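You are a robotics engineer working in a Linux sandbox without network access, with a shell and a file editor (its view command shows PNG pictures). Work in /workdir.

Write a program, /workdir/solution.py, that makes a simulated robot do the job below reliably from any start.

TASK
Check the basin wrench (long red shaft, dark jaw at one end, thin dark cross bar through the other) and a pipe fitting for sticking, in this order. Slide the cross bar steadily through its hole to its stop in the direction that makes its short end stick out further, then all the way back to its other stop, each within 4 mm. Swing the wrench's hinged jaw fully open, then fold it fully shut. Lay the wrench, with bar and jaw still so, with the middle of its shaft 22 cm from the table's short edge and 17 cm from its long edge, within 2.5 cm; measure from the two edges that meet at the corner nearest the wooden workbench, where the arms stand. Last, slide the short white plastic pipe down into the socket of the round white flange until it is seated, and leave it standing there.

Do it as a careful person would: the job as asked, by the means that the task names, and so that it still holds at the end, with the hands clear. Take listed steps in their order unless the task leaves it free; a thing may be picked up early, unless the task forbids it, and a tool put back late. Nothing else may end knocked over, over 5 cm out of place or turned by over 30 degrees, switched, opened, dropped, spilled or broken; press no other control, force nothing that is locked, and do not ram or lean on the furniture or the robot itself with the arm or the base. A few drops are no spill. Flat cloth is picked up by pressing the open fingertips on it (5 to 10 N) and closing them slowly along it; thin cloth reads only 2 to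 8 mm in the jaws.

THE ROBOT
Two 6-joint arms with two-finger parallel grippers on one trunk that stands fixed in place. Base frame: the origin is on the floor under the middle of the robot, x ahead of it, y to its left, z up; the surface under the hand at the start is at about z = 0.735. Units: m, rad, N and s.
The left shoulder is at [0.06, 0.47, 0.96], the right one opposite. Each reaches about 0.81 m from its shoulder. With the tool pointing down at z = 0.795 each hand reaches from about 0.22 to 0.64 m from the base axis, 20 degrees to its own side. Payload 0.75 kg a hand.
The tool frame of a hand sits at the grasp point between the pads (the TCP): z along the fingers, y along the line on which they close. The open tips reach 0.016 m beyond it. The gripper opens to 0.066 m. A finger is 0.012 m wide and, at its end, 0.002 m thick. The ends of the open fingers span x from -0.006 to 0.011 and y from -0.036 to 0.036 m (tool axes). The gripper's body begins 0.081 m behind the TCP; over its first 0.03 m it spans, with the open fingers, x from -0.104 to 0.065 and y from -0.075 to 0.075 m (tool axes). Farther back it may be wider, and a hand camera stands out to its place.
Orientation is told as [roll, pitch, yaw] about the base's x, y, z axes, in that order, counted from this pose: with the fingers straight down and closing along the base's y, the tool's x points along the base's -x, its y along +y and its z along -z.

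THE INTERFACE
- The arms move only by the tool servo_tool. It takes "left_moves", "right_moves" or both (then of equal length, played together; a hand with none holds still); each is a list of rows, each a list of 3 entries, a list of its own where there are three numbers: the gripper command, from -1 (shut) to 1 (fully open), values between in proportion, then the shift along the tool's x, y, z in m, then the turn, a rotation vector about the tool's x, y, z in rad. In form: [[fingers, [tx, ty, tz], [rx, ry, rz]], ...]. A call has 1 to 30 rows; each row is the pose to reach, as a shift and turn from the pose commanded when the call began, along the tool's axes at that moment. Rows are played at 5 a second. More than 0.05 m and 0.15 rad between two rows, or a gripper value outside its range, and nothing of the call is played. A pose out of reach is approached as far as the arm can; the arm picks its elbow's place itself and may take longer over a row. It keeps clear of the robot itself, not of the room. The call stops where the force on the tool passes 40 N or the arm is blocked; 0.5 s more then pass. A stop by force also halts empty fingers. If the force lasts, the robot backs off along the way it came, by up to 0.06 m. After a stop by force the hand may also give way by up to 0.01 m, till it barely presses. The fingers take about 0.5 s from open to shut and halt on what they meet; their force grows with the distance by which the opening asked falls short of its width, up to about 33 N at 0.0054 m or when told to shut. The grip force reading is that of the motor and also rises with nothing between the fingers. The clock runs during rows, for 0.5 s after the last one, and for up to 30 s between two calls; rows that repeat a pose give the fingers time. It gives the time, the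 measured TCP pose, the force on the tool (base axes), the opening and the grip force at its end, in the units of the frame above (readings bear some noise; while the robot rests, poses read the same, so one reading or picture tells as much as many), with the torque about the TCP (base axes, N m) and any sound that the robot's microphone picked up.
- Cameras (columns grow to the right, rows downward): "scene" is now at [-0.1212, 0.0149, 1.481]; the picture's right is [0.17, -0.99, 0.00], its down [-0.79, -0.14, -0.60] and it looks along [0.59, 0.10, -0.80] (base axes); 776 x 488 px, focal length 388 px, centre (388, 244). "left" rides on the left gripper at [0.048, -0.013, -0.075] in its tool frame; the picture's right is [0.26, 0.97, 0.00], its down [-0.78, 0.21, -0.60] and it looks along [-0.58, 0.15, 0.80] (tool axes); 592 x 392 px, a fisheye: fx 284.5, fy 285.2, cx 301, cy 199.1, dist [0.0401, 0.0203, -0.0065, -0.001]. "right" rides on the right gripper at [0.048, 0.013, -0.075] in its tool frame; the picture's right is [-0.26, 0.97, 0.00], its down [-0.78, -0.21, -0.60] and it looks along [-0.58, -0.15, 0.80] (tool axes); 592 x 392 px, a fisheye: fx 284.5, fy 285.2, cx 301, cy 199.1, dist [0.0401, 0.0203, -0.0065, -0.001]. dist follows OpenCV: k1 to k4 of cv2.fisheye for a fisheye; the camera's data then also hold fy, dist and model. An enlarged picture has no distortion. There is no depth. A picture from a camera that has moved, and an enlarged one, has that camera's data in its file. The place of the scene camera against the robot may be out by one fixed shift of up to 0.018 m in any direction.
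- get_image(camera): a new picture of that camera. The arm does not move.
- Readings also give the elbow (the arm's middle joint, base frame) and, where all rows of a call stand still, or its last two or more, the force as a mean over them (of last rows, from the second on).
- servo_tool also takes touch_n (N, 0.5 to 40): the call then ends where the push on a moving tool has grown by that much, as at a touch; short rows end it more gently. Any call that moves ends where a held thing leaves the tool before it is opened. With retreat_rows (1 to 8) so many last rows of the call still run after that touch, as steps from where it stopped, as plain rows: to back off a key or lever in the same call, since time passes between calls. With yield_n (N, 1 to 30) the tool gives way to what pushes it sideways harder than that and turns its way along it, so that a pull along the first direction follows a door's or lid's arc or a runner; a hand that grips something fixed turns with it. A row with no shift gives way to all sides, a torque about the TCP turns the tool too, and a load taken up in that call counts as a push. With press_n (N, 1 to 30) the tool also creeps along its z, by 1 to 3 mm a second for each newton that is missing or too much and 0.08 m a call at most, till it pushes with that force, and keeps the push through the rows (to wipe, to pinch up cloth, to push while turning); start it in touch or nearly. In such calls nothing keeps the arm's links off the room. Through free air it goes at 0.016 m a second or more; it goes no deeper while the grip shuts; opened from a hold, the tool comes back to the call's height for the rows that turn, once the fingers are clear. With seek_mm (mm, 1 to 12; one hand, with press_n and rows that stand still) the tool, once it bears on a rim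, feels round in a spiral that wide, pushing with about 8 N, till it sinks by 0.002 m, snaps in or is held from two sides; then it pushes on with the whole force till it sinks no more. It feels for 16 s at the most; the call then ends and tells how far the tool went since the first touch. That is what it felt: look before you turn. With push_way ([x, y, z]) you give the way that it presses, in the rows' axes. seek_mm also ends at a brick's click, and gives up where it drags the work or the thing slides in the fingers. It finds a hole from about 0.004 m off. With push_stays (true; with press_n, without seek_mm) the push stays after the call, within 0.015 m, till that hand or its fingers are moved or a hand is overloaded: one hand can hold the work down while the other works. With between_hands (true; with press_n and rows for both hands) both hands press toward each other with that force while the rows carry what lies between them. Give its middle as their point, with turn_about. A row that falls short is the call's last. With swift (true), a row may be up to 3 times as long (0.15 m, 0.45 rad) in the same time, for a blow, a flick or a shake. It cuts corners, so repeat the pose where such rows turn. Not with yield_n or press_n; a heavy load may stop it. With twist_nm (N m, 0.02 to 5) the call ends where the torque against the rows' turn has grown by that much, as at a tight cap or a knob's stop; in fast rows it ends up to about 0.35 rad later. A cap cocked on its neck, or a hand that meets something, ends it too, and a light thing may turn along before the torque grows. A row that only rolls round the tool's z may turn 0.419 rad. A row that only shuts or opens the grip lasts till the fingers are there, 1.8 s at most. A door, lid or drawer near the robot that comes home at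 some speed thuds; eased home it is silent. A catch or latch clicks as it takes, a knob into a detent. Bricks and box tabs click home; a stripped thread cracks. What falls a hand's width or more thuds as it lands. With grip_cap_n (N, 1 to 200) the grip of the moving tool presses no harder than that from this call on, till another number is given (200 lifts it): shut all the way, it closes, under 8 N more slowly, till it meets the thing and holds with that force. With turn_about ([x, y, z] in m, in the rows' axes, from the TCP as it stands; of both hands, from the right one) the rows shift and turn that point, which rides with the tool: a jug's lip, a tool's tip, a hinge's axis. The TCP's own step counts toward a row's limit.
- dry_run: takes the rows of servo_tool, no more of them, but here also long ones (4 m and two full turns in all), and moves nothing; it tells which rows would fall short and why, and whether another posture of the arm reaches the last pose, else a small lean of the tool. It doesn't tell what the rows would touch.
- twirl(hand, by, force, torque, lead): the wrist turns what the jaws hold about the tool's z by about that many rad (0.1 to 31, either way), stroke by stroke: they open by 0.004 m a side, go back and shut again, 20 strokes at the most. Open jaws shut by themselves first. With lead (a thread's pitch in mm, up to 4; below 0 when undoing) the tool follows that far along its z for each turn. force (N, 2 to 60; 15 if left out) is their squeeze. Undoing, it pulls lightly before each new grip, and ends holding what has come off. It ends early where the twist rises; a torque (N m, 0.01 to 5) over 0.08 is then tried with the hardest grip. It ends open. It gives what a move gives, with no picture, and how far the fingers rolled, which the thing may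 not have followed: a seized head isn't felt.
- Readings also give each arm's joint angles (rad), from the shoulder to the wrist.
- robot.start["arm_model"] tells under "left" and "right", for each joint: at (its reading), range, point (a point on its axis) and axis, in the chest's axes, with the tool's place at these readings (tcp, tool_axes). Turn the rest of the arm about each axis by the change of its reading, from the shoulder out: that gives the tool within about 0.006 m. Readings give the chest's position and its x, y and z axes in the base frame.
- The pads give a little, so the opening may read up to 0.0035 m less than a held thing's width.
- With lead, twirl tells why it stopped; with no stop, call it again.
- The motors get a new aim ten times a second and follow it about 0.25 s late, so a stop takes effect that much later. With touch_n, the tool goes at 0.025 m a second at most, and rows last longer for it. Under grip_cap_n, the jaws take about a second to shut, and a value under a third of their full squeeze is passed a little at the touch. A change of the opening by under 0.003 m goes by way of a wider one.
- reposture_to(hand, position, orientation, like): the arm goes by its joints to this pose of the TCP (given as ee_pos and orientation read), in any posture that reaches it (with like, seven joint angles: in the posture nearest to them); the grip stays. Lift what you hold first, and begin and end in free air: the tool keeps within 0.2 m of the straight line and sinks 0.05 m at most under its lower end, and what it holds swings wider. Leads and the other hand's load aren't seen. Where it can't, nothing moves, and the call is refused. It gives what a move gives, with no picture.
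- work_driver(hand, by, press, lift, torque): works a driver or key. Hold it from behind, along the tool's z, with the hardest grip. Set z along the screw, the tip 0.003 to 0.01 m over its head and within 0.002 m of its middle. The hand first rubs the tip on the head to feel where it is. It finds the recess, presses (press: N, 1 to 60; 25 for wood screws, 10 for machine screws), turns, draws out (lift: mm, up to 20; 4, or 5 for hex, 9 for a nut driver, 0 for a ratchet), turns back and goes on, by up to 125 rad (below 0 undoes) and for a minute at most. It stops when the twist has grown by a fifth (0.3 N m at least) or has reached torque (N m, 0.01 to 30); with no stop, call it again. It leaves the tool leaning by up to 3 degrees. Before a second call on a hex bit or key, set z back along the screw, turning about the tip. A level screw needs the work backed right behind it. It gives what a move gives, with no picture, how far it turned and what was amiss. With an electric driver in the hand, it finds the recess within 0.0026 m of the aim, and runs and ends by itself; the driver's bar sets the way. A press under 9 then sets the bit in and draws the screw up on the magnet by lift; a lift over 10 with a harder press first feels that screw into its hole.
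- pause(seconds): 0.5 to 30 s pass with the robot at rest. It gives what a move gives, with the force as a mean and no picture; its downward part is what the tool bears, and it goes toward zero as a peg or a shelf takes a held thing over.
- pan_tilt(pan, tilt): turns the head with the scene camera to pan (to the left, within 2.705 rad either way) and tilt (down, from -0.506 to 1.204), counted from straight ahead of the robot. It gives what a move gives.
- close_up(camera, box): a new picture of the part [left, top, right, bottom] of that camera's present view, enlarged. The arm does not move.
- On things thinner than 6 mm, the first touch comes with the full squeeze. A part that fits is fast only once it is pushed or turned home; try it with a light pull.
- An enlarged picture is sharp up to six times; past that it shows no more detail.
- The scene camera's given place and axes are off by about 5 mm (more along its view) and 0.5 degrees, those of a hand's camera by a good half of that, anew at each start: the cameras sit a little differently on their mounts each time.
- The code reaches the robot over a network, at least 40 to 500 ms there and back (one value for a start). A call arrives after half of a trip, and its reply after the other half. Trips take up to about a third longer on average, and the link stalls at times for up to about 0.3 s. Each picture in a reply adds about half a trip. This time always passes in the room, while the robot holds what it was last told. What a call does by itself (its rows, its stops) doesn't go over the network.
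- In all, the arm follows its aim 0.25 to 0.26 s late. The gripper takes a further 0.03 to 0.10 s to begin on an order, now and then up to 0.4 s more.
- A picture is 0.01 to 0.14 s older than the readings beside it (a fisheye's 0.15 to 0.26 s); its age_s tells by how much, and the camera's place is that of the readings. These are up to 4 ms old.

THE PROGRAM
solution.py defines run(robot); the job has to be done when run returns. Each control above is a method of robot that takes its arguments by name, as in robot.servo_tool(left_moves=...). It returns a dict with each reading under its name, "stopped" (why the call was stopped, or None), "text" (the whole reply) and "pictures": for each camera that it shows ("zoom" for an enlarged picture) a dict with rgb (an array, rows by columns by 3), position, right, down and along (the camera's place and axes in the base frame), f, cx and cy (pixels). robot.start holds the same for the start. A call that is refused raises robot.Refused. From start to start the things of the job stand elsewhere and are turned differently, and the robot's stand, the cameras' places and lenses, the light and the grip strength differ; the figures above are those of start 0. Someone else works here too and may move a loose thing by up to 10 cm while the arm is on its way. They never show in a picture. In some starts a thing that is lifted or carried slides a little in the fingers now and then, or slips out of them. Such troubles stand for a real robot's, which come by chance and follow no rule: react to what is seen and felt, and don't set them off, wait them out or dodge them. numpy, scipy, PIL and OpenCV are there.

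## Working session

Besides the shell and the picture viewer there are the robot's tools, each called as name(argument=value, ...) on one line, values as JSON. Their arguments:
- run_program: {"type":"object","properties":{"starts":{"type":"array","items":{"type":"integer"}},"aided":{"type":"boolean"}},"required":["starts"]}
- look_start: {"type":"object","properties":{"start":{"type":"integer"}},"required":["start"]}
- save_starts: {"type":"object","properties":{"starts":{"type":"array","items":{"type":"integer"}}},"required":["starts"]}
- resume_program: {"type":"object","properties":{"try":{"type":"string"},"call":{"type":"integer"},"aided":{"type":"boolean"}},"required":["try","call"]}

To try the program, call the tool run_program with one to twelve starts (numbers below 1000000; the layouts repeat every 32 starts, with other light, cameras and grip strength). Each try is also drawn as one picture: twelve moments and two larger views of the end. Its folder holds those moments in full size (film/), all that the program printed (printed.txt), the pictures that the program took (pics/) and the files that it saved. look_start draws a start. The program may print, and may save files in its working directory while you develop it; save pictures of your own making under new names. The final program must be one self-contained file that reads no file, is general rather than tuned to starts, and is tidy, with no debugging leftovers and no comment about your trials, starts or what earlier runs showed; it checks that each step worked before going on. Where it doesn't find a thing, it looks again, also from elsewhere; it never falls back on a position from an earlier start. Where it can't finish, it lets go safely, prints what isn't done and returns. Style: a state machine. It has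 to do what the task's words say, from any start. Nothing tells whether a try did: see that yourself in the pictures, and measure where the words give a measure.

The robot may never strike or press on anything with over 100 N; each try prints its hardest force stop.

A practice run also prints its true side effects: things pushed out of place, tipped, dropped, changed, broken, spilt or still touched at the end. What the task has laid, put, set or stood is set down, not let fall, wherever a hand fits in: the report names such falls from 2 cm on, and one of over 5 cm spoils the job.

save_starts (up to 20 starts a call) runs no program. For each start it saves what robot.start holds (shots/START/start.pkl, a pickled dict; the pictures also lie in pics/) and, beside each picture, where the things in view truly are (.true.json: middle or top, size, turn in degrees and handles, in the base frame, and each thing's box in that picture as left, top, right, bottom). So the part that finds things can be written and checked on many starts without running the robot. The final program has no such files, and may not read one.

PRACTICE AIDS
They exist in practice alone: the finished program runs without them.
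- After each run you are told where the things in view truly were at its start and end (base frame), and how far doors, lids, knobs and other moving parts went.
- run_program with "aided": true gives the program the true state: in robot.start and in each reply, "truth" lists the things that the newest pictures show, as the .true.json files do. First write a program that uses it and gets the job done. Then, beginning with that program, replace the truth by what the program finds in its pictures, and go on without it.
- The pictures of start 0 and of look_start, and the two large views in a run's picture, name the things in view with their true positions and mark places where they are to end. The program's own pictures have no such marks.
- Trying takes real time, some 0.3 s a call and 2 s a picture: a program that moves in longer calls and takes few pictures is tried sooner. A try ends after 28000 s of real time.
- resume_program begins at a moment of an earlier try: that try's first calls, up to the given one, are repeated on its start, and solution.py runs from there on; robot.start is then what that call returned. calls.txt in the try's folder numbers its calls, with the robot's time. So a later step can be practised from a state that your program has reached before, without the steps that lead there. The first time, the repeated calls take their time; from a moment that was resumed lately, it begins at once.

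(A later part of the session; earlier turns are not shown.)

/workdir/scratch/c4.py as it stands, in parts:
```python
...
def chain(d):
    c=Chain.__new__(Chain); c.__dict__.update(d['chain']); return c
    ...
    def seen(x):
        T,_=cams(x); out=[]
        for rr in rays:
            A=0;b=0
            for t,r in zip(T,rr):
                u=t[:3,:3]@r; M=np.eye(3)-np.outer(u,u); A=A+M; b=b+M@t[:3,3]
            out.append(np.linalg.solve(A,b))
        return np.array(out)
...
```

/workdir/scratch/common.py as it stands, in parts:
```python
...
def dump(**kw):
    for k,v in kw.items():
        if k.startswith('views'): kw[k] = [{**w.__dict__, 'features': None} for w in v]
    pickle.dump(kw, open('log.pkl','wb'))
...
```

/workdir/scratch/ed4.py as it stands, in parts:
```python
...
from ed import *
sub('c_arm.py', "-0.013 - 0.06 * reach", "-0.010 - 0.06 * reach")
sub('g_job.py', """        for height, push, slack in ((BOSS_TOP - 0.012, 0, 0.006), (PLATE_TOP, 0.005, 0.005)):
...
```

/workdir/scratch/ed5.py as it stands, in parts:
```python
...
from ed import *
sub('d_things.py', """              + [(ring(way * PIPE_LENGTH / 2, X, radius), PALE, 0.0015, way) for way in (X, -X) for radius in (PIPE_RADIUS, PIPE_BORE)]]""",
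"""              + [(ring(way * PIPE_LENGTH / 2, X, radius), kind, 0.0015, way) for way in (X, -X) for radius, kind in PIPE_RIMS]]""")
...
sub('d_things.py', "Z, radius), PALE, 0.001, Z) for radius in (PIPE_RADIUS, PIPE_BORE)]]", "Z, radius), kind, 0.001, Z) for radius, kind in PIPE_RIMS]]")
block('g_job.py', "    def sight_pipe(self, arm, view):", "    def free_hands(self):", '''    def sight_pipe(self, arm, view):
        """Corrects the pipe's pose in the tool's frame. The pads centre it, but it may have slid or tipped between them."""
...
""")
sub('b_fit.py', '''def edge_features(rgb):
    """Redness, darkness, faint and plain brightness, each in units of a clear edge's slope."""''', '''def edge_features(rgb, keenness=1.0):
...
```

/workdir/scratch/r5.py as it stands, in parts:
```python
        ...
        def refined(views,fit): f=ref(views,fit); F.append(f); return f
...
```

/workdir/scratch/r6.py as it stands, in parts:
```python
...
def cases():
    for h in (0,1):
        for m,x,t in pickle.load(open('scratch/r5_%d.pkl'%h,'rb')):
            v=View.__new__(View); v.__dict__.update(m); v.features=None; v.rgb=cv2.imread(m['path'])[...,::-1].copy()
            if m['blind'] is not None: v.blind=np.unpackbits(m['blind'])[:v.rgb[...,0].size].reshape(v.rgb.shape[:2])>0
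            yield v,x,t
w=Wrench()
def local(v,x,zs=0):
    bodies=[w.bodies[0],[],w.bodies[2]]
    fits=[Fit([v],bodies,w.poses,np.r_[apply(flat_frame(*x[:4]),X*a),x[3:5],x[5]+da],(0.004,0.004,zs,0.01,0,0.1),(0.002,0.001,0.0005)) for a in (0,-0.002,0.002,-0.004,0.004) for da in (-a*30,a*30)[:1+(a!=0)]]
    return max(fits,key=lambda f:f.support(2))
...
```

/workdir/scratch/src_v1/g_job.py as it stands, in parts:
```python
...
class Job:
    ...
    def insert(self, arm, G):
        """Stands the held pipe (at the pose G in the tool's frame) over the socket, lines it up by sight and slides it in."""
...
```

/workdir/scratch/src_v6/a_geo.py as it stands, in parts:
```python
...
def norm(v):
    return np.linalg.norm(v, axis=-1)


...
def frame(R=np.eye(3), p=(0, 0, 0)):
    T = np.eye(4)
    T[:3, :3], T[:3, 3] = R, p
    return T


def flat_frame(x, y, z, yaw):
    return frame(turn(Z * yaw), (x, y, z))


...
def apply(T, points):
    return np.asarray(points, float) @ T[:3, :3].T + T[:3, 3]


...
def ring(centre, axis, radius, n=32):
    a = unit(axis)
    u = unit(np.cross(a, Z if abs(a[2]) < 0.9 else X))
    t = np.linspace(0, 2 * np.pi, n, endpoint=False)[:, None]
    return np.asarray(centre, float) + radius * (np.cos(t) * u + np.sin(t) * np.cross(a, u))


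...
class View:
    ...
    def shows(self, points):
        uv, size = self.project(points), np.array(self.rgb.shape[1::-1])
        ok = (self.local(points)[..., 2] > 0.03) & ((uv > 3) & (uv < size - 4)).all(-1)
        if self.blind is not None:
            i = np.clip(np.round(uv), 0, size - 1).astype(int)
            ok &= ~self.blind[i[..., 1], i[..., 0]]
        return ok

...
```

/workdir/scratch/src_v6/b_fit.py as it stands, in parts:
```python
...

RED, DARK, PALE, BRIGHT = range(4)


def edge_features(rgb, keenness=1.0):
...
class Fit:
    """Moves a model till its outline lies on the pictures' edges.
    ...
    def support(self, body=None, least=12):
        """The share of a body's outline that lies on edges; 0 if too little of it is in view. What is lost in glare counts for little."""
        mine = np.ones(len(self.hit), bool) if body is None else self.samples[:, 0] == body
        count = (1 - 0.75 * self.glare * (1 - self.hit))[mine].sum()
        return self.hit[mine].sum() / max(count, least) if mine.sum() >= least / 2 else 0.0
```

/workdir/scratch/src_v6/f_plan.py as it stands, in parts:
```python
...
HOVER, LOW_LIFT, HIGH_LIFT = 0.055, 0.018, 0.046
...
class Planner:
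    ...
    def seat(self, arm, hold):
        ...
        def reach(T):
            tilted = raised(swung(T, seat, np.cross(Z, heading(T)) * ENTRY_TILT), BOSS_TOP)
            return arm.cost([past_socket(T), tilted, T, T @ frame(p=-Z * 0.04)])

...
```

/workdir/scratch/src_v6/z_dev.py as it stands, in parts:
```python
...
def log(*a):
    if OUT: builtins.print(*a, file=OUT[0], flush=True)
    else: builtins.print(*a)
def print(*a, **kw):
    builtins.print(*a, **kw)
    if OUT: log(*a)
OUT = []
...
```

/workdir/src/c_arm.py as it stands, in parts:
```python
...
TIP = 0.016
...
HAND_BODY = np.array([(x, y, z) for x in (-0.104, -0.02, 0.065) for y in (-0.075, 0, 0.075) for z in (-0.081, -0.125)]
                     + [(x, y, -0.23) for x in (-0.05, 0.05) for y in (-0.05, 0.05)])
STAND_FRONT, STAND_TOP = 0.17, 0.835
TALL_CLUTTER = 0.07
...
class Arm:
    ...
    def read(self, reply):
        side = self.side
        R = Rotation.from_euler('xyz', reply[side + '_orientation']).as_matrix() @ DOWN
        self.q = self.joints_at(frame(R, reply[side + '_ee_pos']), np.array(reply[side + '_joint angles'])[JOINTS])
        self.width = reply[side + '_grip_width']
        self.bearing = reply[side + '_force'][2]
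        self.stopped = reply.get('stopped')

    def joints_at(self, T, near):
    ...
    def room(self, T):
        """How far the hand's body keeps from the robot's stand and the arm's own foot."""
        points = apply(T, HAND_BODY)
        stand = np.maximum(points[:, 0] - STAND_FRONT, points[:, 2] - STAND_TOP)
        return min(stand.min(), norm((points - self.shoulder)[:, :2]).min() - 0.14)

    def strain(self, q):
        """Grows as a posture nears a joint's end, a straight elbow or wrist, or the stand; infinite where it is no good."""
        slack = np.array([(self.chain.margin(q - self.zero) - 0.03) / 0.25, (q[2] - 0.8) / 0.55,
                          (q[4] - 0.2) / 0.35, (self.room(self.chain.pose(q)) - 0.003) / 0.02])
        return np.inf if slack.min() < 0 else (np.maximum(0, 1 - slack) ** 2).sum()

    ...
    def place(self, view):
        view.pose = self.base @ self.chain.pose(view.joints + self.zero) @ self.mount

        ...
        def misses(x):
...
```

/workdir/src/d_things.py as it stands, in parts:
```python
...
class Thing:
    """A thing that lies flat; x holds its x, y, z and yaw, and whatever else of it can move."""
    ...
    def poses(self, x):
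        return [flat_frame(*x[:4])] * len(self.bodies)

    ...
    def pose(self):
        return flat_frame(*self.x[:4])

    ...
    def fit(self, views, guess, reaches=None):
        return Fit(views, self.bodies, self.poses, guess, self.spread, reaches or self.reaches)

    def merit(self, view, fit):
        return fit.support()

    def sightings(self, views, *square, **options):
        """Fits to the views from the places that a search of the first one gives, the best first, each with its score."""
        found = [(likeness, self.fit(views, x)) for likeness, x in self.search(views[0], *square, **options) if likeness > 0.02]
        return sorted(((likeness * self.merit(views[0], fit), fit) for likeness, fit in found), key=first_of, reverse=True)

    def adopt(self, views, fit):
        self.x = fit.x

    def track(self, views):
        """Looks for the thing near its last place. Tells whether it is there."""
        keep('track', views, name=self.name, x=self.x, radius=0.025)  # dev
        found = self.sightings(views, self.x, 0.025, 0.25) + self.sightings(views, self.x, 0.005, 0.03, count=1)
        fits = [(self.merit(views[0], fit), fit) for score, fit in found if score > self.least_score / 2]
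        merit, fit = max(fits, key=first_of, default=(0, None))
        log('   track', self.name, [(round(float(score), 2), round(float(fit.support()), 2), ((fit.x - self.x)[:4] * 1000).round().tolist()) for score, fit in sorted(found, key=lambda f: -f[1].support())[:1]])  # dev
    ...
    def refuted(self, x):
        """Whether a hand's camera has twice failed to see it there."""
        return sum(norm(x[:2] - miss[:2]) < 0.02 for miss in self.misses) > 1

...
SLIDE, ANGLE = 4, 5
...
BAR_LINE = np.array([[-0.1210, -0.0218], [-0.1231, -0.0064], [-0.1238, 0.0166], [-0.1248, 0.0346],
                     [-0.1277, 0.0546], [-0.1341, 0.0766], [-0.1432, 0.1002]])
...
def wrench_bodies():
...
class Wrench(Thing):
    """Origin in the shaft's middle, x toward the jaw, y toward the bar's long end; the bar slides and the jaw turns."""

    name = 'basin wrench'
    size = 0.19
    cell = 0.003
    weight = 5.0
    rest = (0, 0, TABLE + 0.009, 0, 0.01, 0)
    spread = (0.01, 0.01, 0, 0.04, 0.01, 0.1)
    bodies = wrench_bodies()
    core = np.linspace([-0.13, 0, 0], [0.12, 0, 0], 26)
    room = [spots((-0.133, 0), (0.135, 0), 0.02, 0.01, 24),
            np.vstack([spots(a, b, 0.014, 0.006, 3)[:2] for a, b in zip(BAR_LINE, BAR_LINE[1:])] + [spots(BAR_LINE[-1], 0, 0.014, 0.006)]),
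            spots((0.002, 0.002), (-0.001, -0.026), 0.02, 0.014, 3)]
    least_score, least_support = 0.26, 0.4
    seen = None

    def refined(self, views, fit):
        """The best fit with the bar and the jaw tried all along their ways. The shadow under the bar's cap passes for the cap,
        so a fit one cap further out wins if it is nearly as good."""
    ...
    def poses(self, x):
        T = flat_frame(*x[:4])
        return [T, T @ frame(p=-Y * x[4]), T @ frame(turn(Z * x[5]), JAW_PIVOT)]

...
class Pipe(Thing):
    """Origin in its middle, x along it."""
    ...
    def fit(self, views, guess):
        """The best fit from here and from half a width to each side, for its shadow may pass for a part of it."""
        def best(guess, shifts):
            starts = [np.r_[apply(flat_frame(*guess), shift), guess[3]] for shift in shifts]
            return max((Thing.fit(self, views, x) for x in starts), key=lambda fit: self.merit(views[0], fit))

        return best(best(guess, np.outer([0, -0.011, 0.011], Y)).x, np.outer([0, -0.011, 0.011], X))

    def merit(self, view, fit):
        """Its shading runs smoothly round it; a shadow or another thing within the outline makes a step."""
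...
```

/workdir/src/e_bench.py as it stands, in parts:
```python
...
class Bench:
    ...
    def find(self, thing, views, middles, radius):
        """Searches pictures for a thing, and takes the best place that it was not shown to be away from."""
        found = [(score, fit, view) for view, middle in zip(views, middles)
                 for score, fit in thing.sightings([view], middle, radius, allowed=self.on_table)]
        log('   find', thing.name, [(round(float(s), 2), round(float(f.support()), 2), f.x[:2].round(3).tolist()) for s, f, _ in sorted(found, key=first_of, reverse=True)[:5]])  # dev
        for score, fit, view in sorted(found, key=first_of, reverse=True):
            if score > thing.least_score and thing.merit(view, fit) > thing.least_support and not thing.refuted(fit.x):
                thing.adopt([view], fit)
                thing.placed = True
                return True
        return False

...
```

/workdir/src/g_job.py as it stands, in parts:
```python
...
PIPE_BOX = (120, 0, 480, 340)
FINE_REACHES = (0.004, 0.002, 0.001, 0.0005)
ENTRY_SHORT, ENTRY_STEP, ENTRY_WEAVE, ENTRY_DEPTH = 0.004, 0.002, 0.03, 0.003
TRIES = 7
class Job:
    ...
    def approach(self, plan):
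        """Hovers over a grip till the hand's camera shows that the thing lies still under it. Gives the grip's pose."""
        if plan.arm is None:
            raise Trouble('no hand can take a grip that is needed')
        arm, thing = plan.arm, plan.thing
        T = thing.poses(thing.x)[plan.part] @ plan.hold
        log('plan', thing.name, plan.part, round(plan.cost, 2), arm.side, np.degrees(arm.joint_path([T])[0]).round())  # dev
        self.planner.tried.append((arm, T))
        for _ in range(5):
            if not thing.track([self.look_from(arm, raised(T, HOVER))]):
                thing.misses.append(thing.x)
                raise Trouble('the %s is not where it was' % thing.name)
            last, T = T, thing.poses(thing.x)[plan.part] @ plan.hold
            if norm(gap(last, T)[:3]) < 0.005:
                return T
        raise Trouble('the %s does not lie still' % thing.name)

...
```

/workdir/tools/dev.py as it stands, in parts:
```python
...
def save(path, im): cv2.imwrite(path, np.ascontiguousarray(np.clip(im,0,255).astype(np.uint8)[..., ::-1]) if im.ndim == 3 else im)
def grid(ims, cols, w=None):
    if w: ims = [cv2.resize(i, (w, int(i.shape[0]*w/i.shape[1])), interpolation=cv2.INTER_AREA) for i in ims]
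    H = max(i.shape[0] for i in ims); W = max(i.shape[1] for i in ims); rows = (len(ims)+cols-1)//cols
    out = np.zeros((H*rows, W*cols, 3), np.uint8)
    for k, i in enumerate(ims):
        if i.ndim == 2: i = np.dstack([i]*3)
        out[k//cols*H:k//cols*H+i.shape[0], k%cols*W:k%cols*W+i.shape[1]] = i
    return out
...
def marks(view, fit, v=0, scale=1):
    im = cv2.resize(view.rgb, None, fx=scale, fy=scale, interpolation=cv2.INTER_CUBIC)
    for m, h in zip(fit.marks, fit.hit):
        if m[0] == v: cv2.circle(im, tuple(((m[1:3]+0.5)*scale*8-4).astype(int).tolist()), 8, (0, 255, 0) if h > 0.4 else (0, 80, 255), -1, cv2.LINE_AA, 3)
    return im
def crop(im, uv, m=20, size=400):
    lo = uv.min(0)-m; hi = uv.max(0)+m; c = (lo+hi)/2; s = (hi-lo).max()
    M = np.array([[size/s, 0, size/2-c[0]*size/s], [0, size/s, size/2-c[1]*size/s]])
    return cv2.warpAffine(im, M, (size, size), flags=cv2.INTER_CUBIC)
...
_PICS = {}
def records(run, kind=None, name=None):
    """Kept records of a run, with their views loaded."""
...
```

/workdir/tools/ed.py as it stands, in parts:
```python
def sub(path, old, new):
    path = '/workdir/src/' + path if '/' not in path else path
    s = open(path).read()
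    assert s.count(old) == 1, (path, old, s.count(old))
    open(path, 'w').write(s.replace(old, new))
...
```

View /workdir/scratch/r7.png

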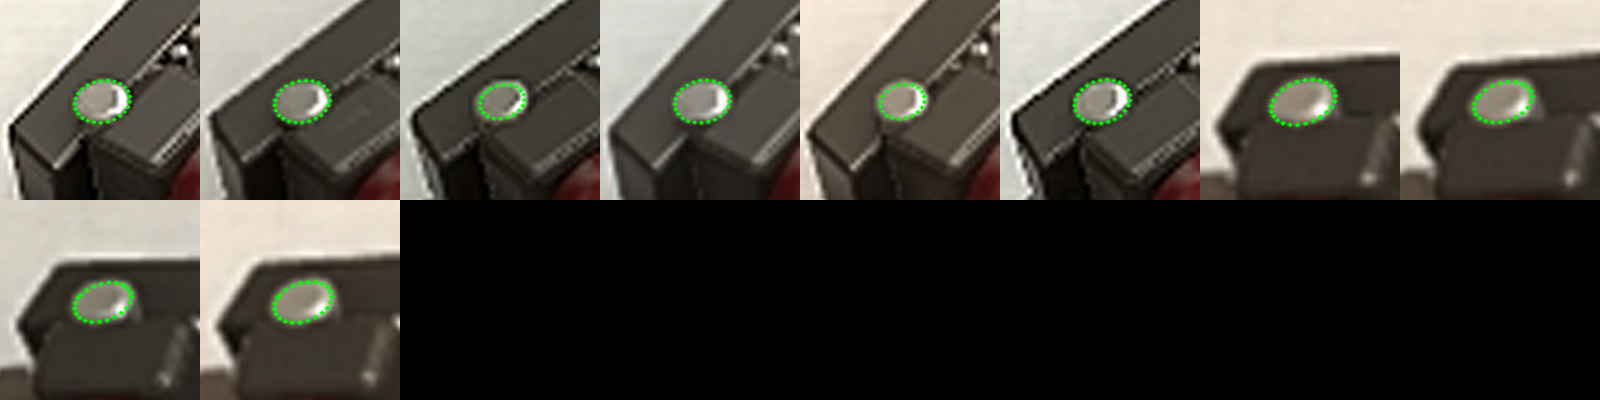

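```bash
cd /workdir; cat > scratch/r8.py <<'EOF'
from r6 import *
RIV=(ring([0.0005,-0.0009,0.0122],Z,0.0039,24),BRIGHT,0.0007,Z)
Wrench.bodies[2].append(RIV)
rows=[]
for v,x,t in cases():
    g=w.refined([v],w.fit([v],x)); f=local(v,g.x); 
    rows.append((v.joints is None,np.degrees(x[5])-t,np.degrees(g.x[5])-t,np.degrees(f.x[5])-t,f.support(2),t,v.path,f.doubt[5]))
pickle.dump(rows,open('scratch/r8.pkl','wb'))
for scene in (True,False):
    S=[r for r in rows if r[0]==scene and r[5]<20]
    for k in (1,2,3):
        e=np.array([r[k] for r in S]); print(scene,len(e),'mean %.2f sd %.2f'%(e.mean(),e.std()),np.percentile(e,[0,1,5,25,50,75,95,99,100]).round(1))
    for r in sorted(S,key=lambda r:-abs(r[3]))[:8]: print('    ',r[6][14:],'%.1f %.1f %.1f sup %.2f doubt %.3f'%(r[1],r[2],r[3],r[4],r[7]))
print([(round(float(r[1]),1),round(float(r[3]),1),round(float(r[4]),2)) for r in rows if r[5]>20])
EOF
time python3 scratch/r8.py
```

```text
True 72 mean 0.16 sd 2.14 [-5.7 -5.5 -2.1 -0.6  0.2  0.7  2.1  8.7  9.6]
True 72 mean 0.10 sd 2.09 [-5.6 -5.3 -2.  -0.7  0.1  0.5  2.1  8.8  9.5]
True 72 mean -0.58 sd 0.68 [-2.3 -2.3 -1.8 -1.1 -0.4 -0.1  0.3  0.5  0.6]
     046_start124/pics/120_zoom.png -1.6 -1.6 -2.3 sup 0.95 doubt 0.011
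     046_start156/pics/132_zoom.png -0.9 -1.2 -2.2 sup 0.95 doubt 0.011
     046_start156/pics/088_zoom.png -1.3 -1.4 -2.2 sup 0.93 doubt 0.011
     046_start124/pics/011_zoom.png -1.0 -0.9 -1.8 sup 0.94 doubt 0.012
     045_start92/pics/011_zoom.png -1.6 -0.8 -1.7 sup 0.94 doubt 0.011
     045_start92/pics/219_zoom.png -0.9 -0.8 -1.7 sup 0.94 doubt 0.011
     046_start156/pics/011_zoom.png -0.5 -0.9 -1.6 sup 0.95 doubt 0.012
     045_start92/pics/066_zoom.png -0.6 -0.7 -1.6 sup 0.96 doubt 0.011
False 96 mean -0.95 sd 1.95 [-9.3 -7.5 -4.  -1.5 -1.2 -0.2  2.7  4.   5.3]
False 96 mean -0.72 sd 1.56 [-7.6 -4.1 -2.  -1.4 -1.1 -0.1  2.3  3.9  5.4]
False 96 mean -0.73 sd 1.45 [-3.9 -3.6 -1.8 -1.4 -1.  -0.3  0.8  6.6  7.7]
     045_start92/pics/047_zoom.png 2.6 2.6 7.7 sup 0.78 doubt 0.046
     046_start92/pics/047_zoom.png 5.3 5.4 6.5 sup 0.84 doubt 0.021
     044_start21/pics/090_zoom.png -3.9 -4.0 -3.9 sup 0.89 doubt 0.018
     046_start101/pics/121_zoom.png -3.4 -3.4 -3.6 sup 0.90 doubt 0.016
     044_start26/pics/129_zoom.png -5.4 2.2 2.3 sup 0.58 doubt 0.008
     045_start64/pics/149_zoom.png 1.4 -0.5 -2.2 sup 0.84 doubt 0.016
     046_start80/pics/129_zoom.png -0.8 -1.9 -2.0 sup 0.81 doubt 0.007
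     046_start101/pics/159_zoom.png -1.5 -1.7 -1.9 sup 0.92 doubt 0.016
[(-0.6, -1.1, 0.74), (0.8, 0.6, 0.73), (0.2, 0.1, 0.75), (0.7, 0.1, 0.78), (2.5, 2.4, 0.65), (-0.8, 1.6, 0.5), (1.0, 0.8, 0.72), (1.9, 1.5, 0.75), (0.5, 0.5, 0.77), (-0.7, -1.1, 0.78), (0.9, 1.5, 0.46), (0.6, 1.1, 0.51), (-0.0, -0.3, 0.66), (2.6, 2.3, 0.59), (0.5, 0.0, 0.8), (-0.2, -0.1, 0.8), (2.7, 3.0, 0.62), (0.5, -1.7, 0.78), (0.4, 0.2, 0.69), (1.5, 0.7, 0.69), (-0.4, -0.5, 0.81), (-1.6, -1.9, 0.74), (-0.9, -1.0, 0.8), (0.8, 0.9, 0.72), (1.3, 0.6, 0.59), (1.8, 0.4, 0.77), (-4.2, 2.2, 0.52), (-0.9, -0.8, 0.73)]
real	1m39.179s
user	1m38.184s
sys	0m1.148s
```

```bash
cd /workdir; cp -r src scratch/src_v7; cat > scratch/ed1.py <<'EOF'
import sys; sys.path.insert(0,'tools')
from ed import *
sub('c_arm.py', '''STAND_FRONT, STAND_TOP = 0.17, 0.835''', '''HAND_OUTLINE = np.vstack([HAND_BODY] + [np.linspace((0.012, 0.038, TIP), (0.03, 0.075, -0.081), 12) * [x, y, 1]
                                        for x in (-1, 1) for y in (-1, 1)])
STAND_FRONT, STAND_TOP = 0.17, 0.835''')
sub('c_arm.py', '''        """How far the hand's body keeps from the robot's stand and the arm's own foot."""
        points = apply(T, HAND_BODY)''', '''        """How far the hand keeps from the robot's stand and the arm's own foot."""
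        points = apply(T, HAND_OUTLINE)''')
sub('c_arm.py', '''(self.room(self.chain.pose(q)) - 0.003) / 0.02])''', '''(self.room(self.chain.pose(q)) - 0.005) / 0.02])''')
sub('c_arm.py', '''        self.stopped = reply.get('stopped')
''', '''        self.stopped = reply.get('stopped') or ('it fell short' if 'out of reach' in reply.get('text', '') else None)
''')
sub('f_plan.py', '''T @ frame(p=-Z * 0.04)])''', '''T @ frame(p=-Z * HOVER)])''')
sub('g_job.py', '''FINE_REACHES = (0.004, 0.002, 0.001, 0.0005)
''', '')
sub('b_fit.py', '''RED, DARK, PALE, BRIGHT = range(4)
''', '''RED, DARK, PALE, BRIGHT = range(4)
FINE_REACHES = (0.004, 0.002, 0.001, 0.0005)
''')
sub('d_things.py', '''    bodies = wrench_bodies()
''', '''    bodies = wrench_bodies()
    head = [bodies[0], [], bodies[2] + [(ring([0.0005, -0.0009, 0.0122], Z, 0.0039, 24), BRIGHT, 0.0007, Z)]]
''')
sub('d_things.py', '''    def adopt(self, views, fit):
        """A part that is not seen well stays as it was."""
        fit = self.refined(views, fit)
        cap = apply(self.poses(fit.x)[1], [*BAR_LINE[0], 0])
        self.seen = {SLIDE: fit.support(1) > 0.5 and fit.doubt[SLIDE] < 0.001 and any(view.shows(cap) for view in views),
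                     ANGLE: fit.support(2) > 0.5 and fit.doubt[ANGLE] < 0.02}
        log('   parts', [round(float(fit.support(b)), 2) for b in range(3)], (fit.doubt * 1000).round(1), 'slide', round(fit.x[4] * 1000, 1), 'jaw', round(np.degrees(fit.x[5]), 1))  # dev
        self.x = np.where([self.seen.get(j, True) for j in range(6)], fit.x, self.x)
''', '''    def head_fit(self, views, x):
        """A fit to the head alone, whose bright rivet pins the hinge. In the whole, an error of length passes for a turn of the jaw."""
        starts = [np.r_[apply(flat_frame(*x[:4]), X * along), x[3:5], x[5] + along * swing]
                  for along in np.arange(-2, 3) * 0.002 for swing in (-30, 30)]
        return max((Fit(views, self.head, self.poses, start, (0.004, 0.004, 0, 0.01, 0, 0.1), FINE_REACHES[1:]) for start in starts),
                   key=lambda fit: fit.support(2))

    def adopt(self, views, fit):
        """A part that is not seen well stays as it was."""
        fit = self.refined(views, fit)
        head = self.head_fit(views, fit.x) if fit.support(2) > 0 else fit
        cap = apply(self.poses(fit.x)[1], [*BAR_LINE[0], 0])
        self.seen = {SLIDE: fit.support(1) > 0.5 and fit.doubt[SLIDE] < 0.001 and any(view.shows(cap) for view in views),
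                     ANGLE: head.support(2) > 0.55 and head.doubt[ANGLE] < 0.02}
        log('   parts', [round(float(fit.support(b)), 2) for b in range(3)], (fit.doubt * 1000).round(1), 'slide', round(fit.x[4] * 1000, 1), 'jaw', round(np.degrees(fit.x[5]), 1), round(np.degrees(head.x[5]), 1), round(float(head.support(2)), 2))  # dev
        self.x = np.where([self.seen.get(j, True) for j in range(6)], np.r_[fit.x[:ANGLE], head.x[ANGLE]], self.x)
''')
sub('g_job.py', '''                thing.misses.append(thing.x)
''', '''                thing.misses.append(thing.x)
                thing.placed = not thing.refuted(thing.x)
''')
sub('e_bench.py', '''        """Searches pictures for a thing, and takes the best place that it was not shown to be away from."""''',
 '''        """Searches pictures for a thing, and takes the best place. The scene camera is not believed against a hand's."""''')
sub('e_bench.py', '''            if score > thing.least_score and thing.merit(view, fit) > thing.least_support and not thing.refuted(fit.x):
''', '''            believed = view.joints is not None or not thing.refuted(fit.x)
            if believed and score > thing.least_score and thing.merit(view, fit) > thing.least_support:
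''')
EOF
python3 scratch/ed1.py; grep -h "   open" runs/04[456]*/out.txt | awk '{printf "%s ", $3}'; echo
cat > scratch/r9.py <<'EOF'
import sys; sys.path.insert(0,'tools')
import dev
from dev import *
cv2.setNumThreads(1)
dev.OUT[:]=[open('/dev/null','w')]
for run in sorted(glob.glob('runs/04[456]_*'))[int(sys.argv[1])::2]:
    out=[]
    for r in records(os.path.basename(run),'track','white pipe'):
        if len(r['views'])!=1 or r['views'][0].joints is None: continue
        v=r['views'][0]; p=Pipe(); p.x=r['x'].copy(); t=np.array(r['truth']['white pipe stub']['centre'])
        found=p.sightings([v],p.x,0.025,0.25)+p.sightings([v],p.x,0.005,0.03,count=1)
        fits=[(p.merit(v,f),s,f) for s,f in found if s>p.least_score/2]
        if not fits: out.append('none(%d)'%(norm(t[:2]-p.x[:2])*1000)); continue
        m,s,f=max(fits,key=first_of); out.append('%s%.2f/%.2f/%.2f:%d(%d)'%('' if m>p.least_support else 'NO ',m,f.support(),s,norm(t[:2]-f.x[:2])*1000,norm(t[:2]-p.x[:2])*1000))
    print(os.path.basename(run),' '.join(out),flush=True); dev._PICS.clear()
EOF
python3 scratch/r9.py 0 > scratch/r9_0.txt & python3 scratch/r9.py 1; wait; cat scratch/r9_0.txt
```

```text
60.4 59.3 61.1 63.1 61.0 59.4 60.4 60.8 62.8 60.9 59.8 59.7 61.5 60.3 61.2 59.1 61.0 60.8 59.7 61.0 62.2 60.2 61.7 62.0 61.0 61.2 59.5 62.4 61.0 61.4 
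044_start20 0.79/0.79/0.30:3(4)
044_start23 0.87/0.87/0.29:5(5)
044_start27 0.80/0.80/0.28:10(7)
044_start30 0.85/0.85/0.30:13(12)
045_start65 0.87/0.88/0.22:7(8)
045_start70 0.86/0.86/0.31:12(15)
045_start73 0.78/0.79/0.33:12(11)
045_start76 0.95/0.97/0.34:8(9) 0.96/0.96/0.59:8(10) 0.88/0.89/0.24:7(8)
045_start78 0.92/0.92/0.19:8(7)
045_start92 0.92/0.92/0.14:7(9)
046_start124 none(317) NO 0.48/0.48/0.10:343(317) NO 0.52/0.53/0.09:340(335) NO 0.43/0.52/0.08:339(334) NO 0.49/0.54/0.11:340(316) NO 0.35/0.35/0.08:343(317) 0.56/0.56/0.21:343(316) 0.72/0.72/0.19:315(317) 0.63/0.63/0.24:315(320)
046_start156 0.91/0.92/0.14:11(8)
046_start80 0.73/0.73/0.26:6(5) 0.76/0.76/0.25:5(5) 0.91/0.92/0.39:5(6) 0.91/0.91/0.52:4(6) 0.84/0.85/0.38:4(4)
046_start92 0.91/0.91/0.12:8(9)
044_start19 0.83/0.83/0.18:8(9)
044_start21 0.97/0.97/0.54:19(18) 0.83/0.83/0.34:18(17) 0.82/0.83/0.28:18(18)
044_start26 0.95/0.96/0.53:12(12) 0.96/0.96/0.57:13(12) 0.83/0.83/0.32:13(12)
044_start29 0.89/0.89/0.44:10(9) 0.88/0.89/0.45:9(12) 0.80/0.80/0.29:8(8)
045_start64 0.78/0.78/0.39:6(7) 0.90/0.90/0.34:6(5) 0.83/0.85/0.18:7(7)
045_start69 0.86/0.86/0.29:3(3)
045_start72 0.82/0.82/0.23:8(8)
045_start74 0.88/0.88/0.12:10(10)
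045_start77 0.71/0.92/0.21:6(5)
045_start89 0.64/0.85/0.22:4(8) 0.81/0.87/0.25:5(4)
046_start101 0.94/0.95/0.41:2(1) 0.95/0.96/0.48:2(2) 0.73/0.73/0.22:11(2) 0.59/0.59/0.20:22(11)
046_start133 0.94/0.95/0.39:8(8) 0.98/0.98/0.54:7(7) 0.83/0.83/0.25:8(8) 0.86/0.87/0.30:8(8) 0.85/0.85/0.29:8(8)
046_start79 0.79/0.81/0.13:11(10)
046_start88 0.82/0.82/0.21:8(5)
046_start95 0.76/0.76/0.24:1(3)
```

```bash
cd /workdir; grep -v "parts" runs/046_start101/out.txt | cut -c1-170 | sed -n '/== seat_pipe/,$p' | head -20; cat > scratch/r10.py <<'EOF'
import sys; sys.path.insert(0,'tools')
import dev
from dev import *
dev.OUT[:]=[open('/dev/null','w')]
ims=[]
for run,sel in (('046_start101',[2,3]),('046_start124',[6,7,8]),('045_start89',[0])):
    R=[r for r in records(run,'track','white pipe') if len(r['views'])==1 and r['views'][0].joints is not None]
    for k in sel:
        r=R[k]; v=r['views'][0]; p=Pipe(); p.x=r['x'].copy()
        found=p.sightings([v],p.x,0.025,0.25)+p.sightings([v],p.x,0.005,0.03,count=1)
        m,s,f=max([(p.merit(v,f),s,f) for s,f in found if s>p.least_score/2],key=first_of)
        print(run,k,v.path,[(round(s,2),round(p.merit(v,f),2),((f.x-p.x)*1000).round()) for s,f in found])
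        ims.append(marks(v,f,0,1))
save('scratch/r10.png',grid(ims,3,560))
EOF
python3 scratch/r10.py
```

```text
== seat_pipe W 327,-211,745 y84 t0 | 0.0002 | 2.3 | P 413,-214,745 y7 t19 | F 380,-293,751 y-90 t0
plan white pipe 0 0.85 right [  49.   31.  129. -112.   28.  149.]
   track white pipe [(0.23, 0.74, [10.0, 2.0, 0.0, -2.0])]
   track white pipe [(0.19, 0.55, [-2.0, 2.0, 0.0, -54.0])]
   down [-1.9  0.4 -1.2  3.7  5.   1.7]
   down [ 0.5 -0.8 -0.7 -1.1 -1.6 -9.5]
   down [ 0.2  0.4 -0.1 -2.5  0.1  1.4]
   held 0.0207 [ 0.6  0.6 -0.4 -2.5 -0.9  3.5] W 327,-211,745 y84 t0 | 0.0002 | 2.3 | P 414,-211,745 y5 t21 | F 380,-293,751 y-90 t0
== find_socket W 327,-211,745 y84 t0 | 0.0002 | 2.3 | P 394,-308,849 y-149 t90 | F 380,-293,751 y-90 t0
   pipe [-7.9  0.4  0.3  0.  12. ] 0.98
   socket [ 0.4  1.5 -1.7] [0.85, 0.9]
   off [ 14.8 -17.4  28. ]  P 395,-309,849 y-135 t90 | F 380,-293,751 y-90 t0
== enter_socket W 327,-211,745 y84 t0 | 0.0002 | 2.3 | P 395,-309,849 y-135 t90 | F 380,-293,751 y-90 t0
   weave [-0.8  0.6 -4.1]  P 389,-301,815 y135 t77 | F 380,-292,751 y-90 t0
== push_home W 327,-211,745 y84 t0 | 0.0002 | 2.3 | P 389,-301,815 y135 t77 | F 380,-292,751 y-90 t0
   in [ 0.7 -0.1  0.   1.9  0.3 -3.4] W 327,-211,745 y84 t0 | 0.0002 | 2.3 | P 380,-291,807 y-150 t90 | F 380,-291,751 y-90 t0
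   in [ 1.9  1.1  0.8 -4.5 -7.2 10.4] W 327,-211,745 y84 t0 | 0.0002 | 2.3 | P 382,-290,796 y-112 t91 | F 381,-290,751 y-90 t0
   socket [2.1 1.9 1.6] [1.0, 0.91]
== check_all W 327,-211,745 y84 t0 | 0.0002 | 2.3 | P 382,-290,796 y-154 t90 | F 382,-290,751 y-90 t0
   stands [ 383.  -288.1   -0.6    1.6    7.1] [0.89, 0.84, 0.95]
046_start101 2 /workdir/runs/046_start101/pics/299_zoom.png [(np.float64(0.23), np.float64(0.73), array([10.,  2.,  0., -2.])), (np.float64(0.22), np.float64(0.73), array([10.,  2.,  0., -2.])), (np.float64(0.05), np.float64(0.15), array([ -2.,  26.,   0., 183.])), (np.float64(0.05), np.float64(0.14), array([ -3.,  10.,   0., 195.])), (np.float64(0.19), np.float64(0.71), array([ 9.,  1.,  0., -1.]))]
046_start101 3 /workdir/runs/046_start101/pics/301_zoom.png [(np.float64(0.21), np.float64(0.59), array([10.,  1.,  0., -1.])), (np.float64(0.2), np.float64(0.59), array([10.,  1.,  0., -1.])), (np.float64(0.14), np.float64(0.37), array([-2., -0.,  0.,  0.])), (np.float64(0.03), np.float64(0.08), array([-10.,  18.,   0.,  19.])), (np.float64(0.21), np.float64(0.59), array([10.,  1.,  0., -1.]))]
046_start124 6 /workdir/runs/046_start124/pics/181_zoom.png [(np.float64(0.21), np.float64(0.56), array([ 23.,  14.,   0., -34.])), (np.float64(0.12), np.float64(0.31), array([-19.,  12.,   0.,  67.])), (np.float64(0.07), np.float64(0.2), array([-10.,  -7.,   0.,  -2.])), (np.float64(0.06), np.float64(0.16), array([-1., -1.,  0., 77.])), (np.float64(0.11), np.float64(0.34), array([  1., -14.,   0., -42.]))]
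046_start124 7 /workdir/runs/046_start124/pics/192_zoom.png [(np.float64(0.21), np.float64(0.72), array([-2., -1.,  0., 34.])), (np.float64(0.19), np.float64(0.72), array([-2., -1.,  0., 34.])), (np.float64(0.19), np.float64(0.71), array([  1., -10.,   0.,  31.])), (np.float64(0.19), np.float64(0.66), array([ 22.,  10.,   0., -25.])), (np.float64(0.14), np.float64(0.72), array([-2., -1.,  0., 34.]))]
046_start124 8 /workdir/runs/046_start124/pics/194_zoom.png [(np.float64(0.24), np.float64(0.63), array([ -2., -12.,   0.,  22.])), (np.float64(0.21), np.float64(0.51), array([23., -1.,  0., -0.])), (np.float64(0.19), np.float64(0.45), array([ 19.,   7.,   0., -37.])), (np.float64(0.16), np.float64(0.44), array([ 19.,   7.,   0., -37.])), (np.float64(0.26), np.float64(0.63), array([ -2., -12.,   0.,  23.]))]
045_start89 0 /workdir/runs/045_start89/pics/156_zoom.png [(np.float64(0.23), np.float64(0.64), array([ 6.,  8.,  0., 77.])), (np.float64(0.23), np.float64(0.64), array([ 4.,  1.,  0., 75.])), (np.float64(0.22), np.float64(0.64), array([ 4.,  1.,  0., 75.])), (np.float64(0.21), np.float64(0.64), array([ 4.,  1.,  0., 75.])), (np.float64(0.19), np.float64(0.54), array([  5.,   7.,   0., -47.]))]
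```

View /workdir/scratch/r10.png

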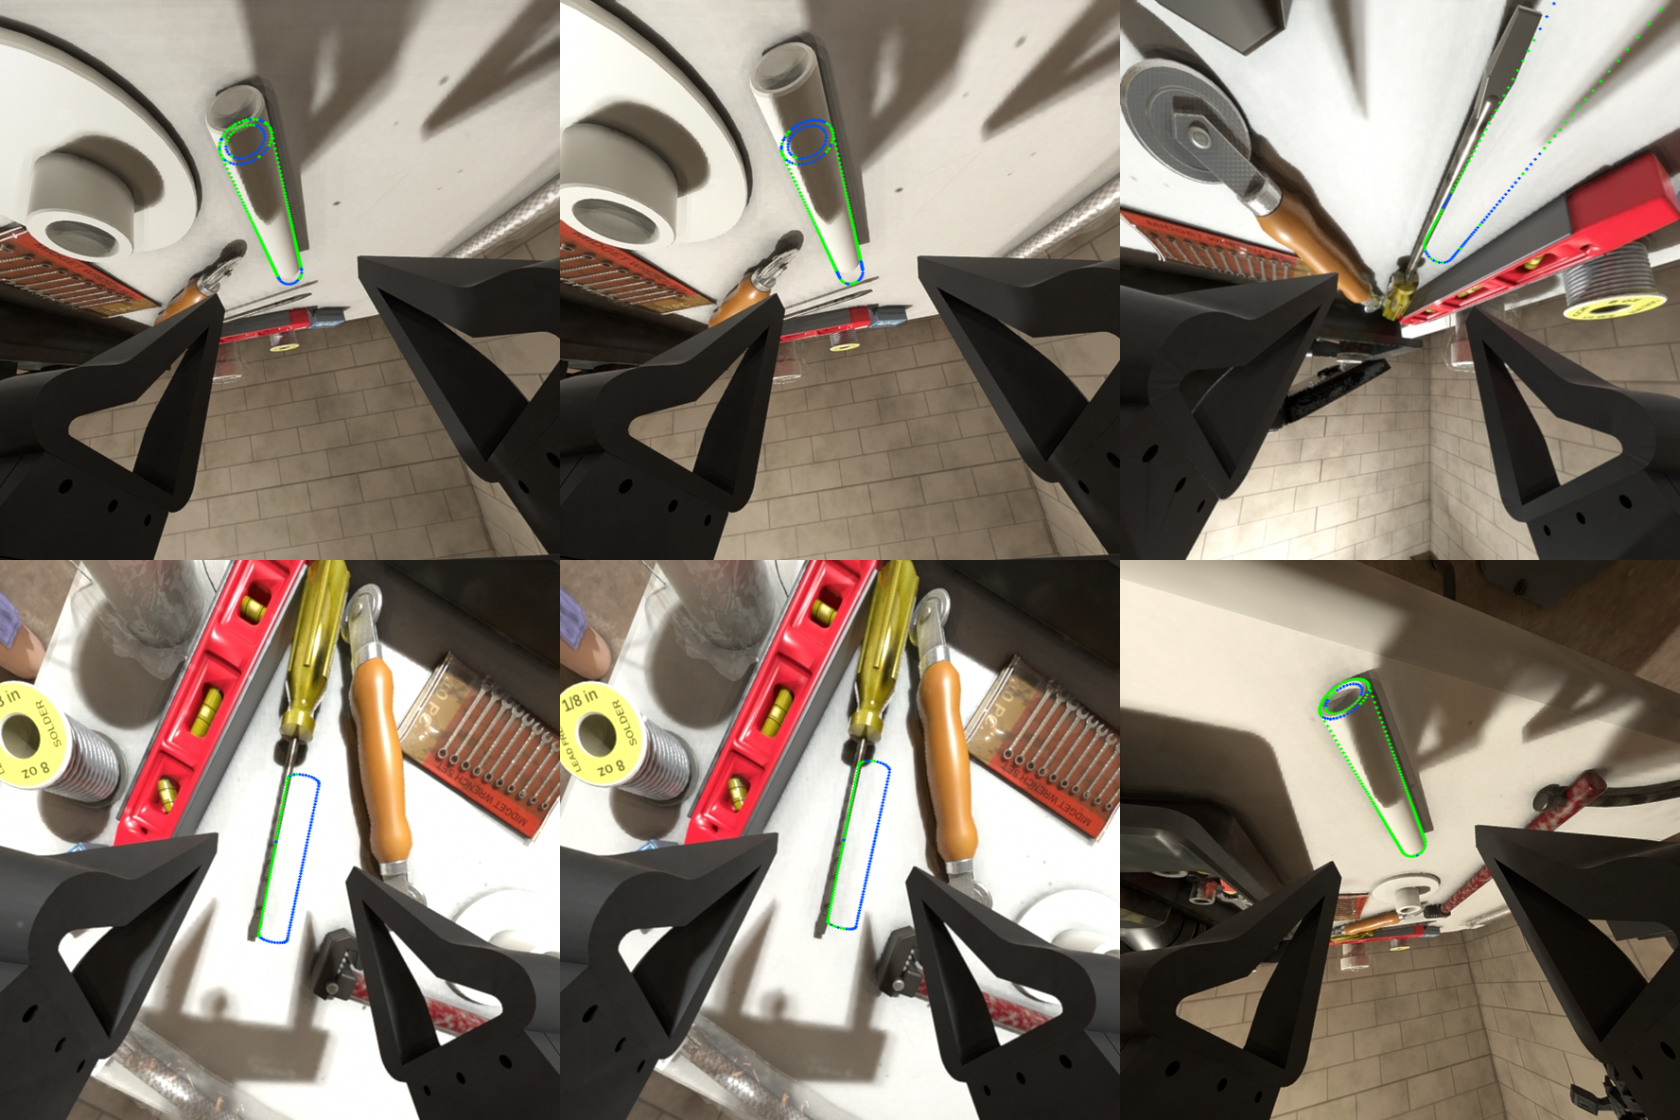

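```bash
cd /workdir; cat > scratch/r11.py <<'EOF'
import sys; sys.path.insert(0,'tools')
import dev
from dev import *
dev.OUT[:]=[open('/dev/null','w')]
ims=[]
R=[r for r in records('046_start101','track','white pipe') if len(r['views'])==1 and r['views'][0].joints is not None]
for k in (2,3):
    r=R[k]; v=r['views'][0]; p=Pipe(); p.x=r['x'].copy(); print(p.x, r['truth']['white pipe stub']['centre'], v.eye)
    best=[]
    for a in np.arange(-0.03,0.013,0.003):
        x=np.r_[apply(p.pose,X*a),p.x[3]]
        f=Thing.fit(p,[v],x,(0.002,0.001)); print(k,round(a*1000),((f.x-p.x)*1000).round(),round(f.support(),2),round(p.merit(v,f),2))
        if abs(a-(-0.003 if k==2 else -0.012))<0.001: ims.append(crop(marks(v,f,0,2),f.marks[:,1:3]*2,60,600))
save('scratch/r10.png',grid(ims,2))
EOF
python3 scratch/r11.py
```

```text
[ 0.41403722 -0.21155069  0.74565     0.13328703] [0.413, -0.214, 0.745] [ 0.3070801  -0.21471171  0.83750541]
2 -30 [-26.  -3.   0.   0.] 0.75 0.29
2 -27 [-22.  -3.   0.   1.] 0.65 0.29
2 -24 [-24.  -3.   0.  -1.] 0.72 0.3
2 -21 [-22.  -3.   0.   0.] 0.64 0.29
2 -18 [-18.  -2.   0.   0.] 0.57 0.26
2 -15 [-15.  -2.   0.  -1.] 0.59 0.31
2 -12 [-11.  -1.   0.  -1.] 0.6 0.22
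2 -9 [-9. -1.  0.  0.] 0.64 0.39
2 -6 [-5. -0.  0. -1.] 0.65 0.47
2 -3 [-1.  0.  0. -1.] 0.76 0.52
2 0 [-0.  0.  0.  1.] 0.85 0.47
2 3 [ 1.  0.  0. -1.] 0.78 0.58
2 6 [ 6.  1.  0. -0.] 0.69 0.69
2 9 [ 9.  1.  0. -0.] 0.7 0.7
2 12 [12.  2.  0. -1.] 0.68 0.68
[ 0.42409201 -0.20994792  0.74565     0.13168624] [0.413, -0.214, 0.745] [ 0.31716235 -0.21331635  0.83845288]
3 -30 [-25.  -3.   0.   2.] 0.81 0.33
3 -27 [-22.  -3.   0.   2.] 0.69 0.27
3 -24 [-24.  -3.   0.   3.] 0.72 0.27
3 -21 [-21.  -3.   0.   3.] 0.65 0.24
3 -18 [-17.  -2.   0.   0.] 0.64 0.22
3 -15 [-14.  -2.   0.   1.] 0.69 0.27
3 -12 [-11.  -1.   0.   1.] 0.86 0.32
3 -9 [-10.  -1.   0.   1.] 0.86 0.36
3 -6 [-6. -1.  0.  0.] 0.66 0.29
3 -3 [-3. -0.  0.  1.] 0.72 0.33
3 0 [-1. -0.  0.  1.] 0.68 0.41
3 3 [2. 0. 0. 0.] 0.63 0.62
3 6 [ 6.  1.  0. -4.] 0.62 0.62
3 9 [ 8.  1.  0. -1.] 0.6 0.6
3 12 [12.  2.  0. -1.] 0.61 0.61
```

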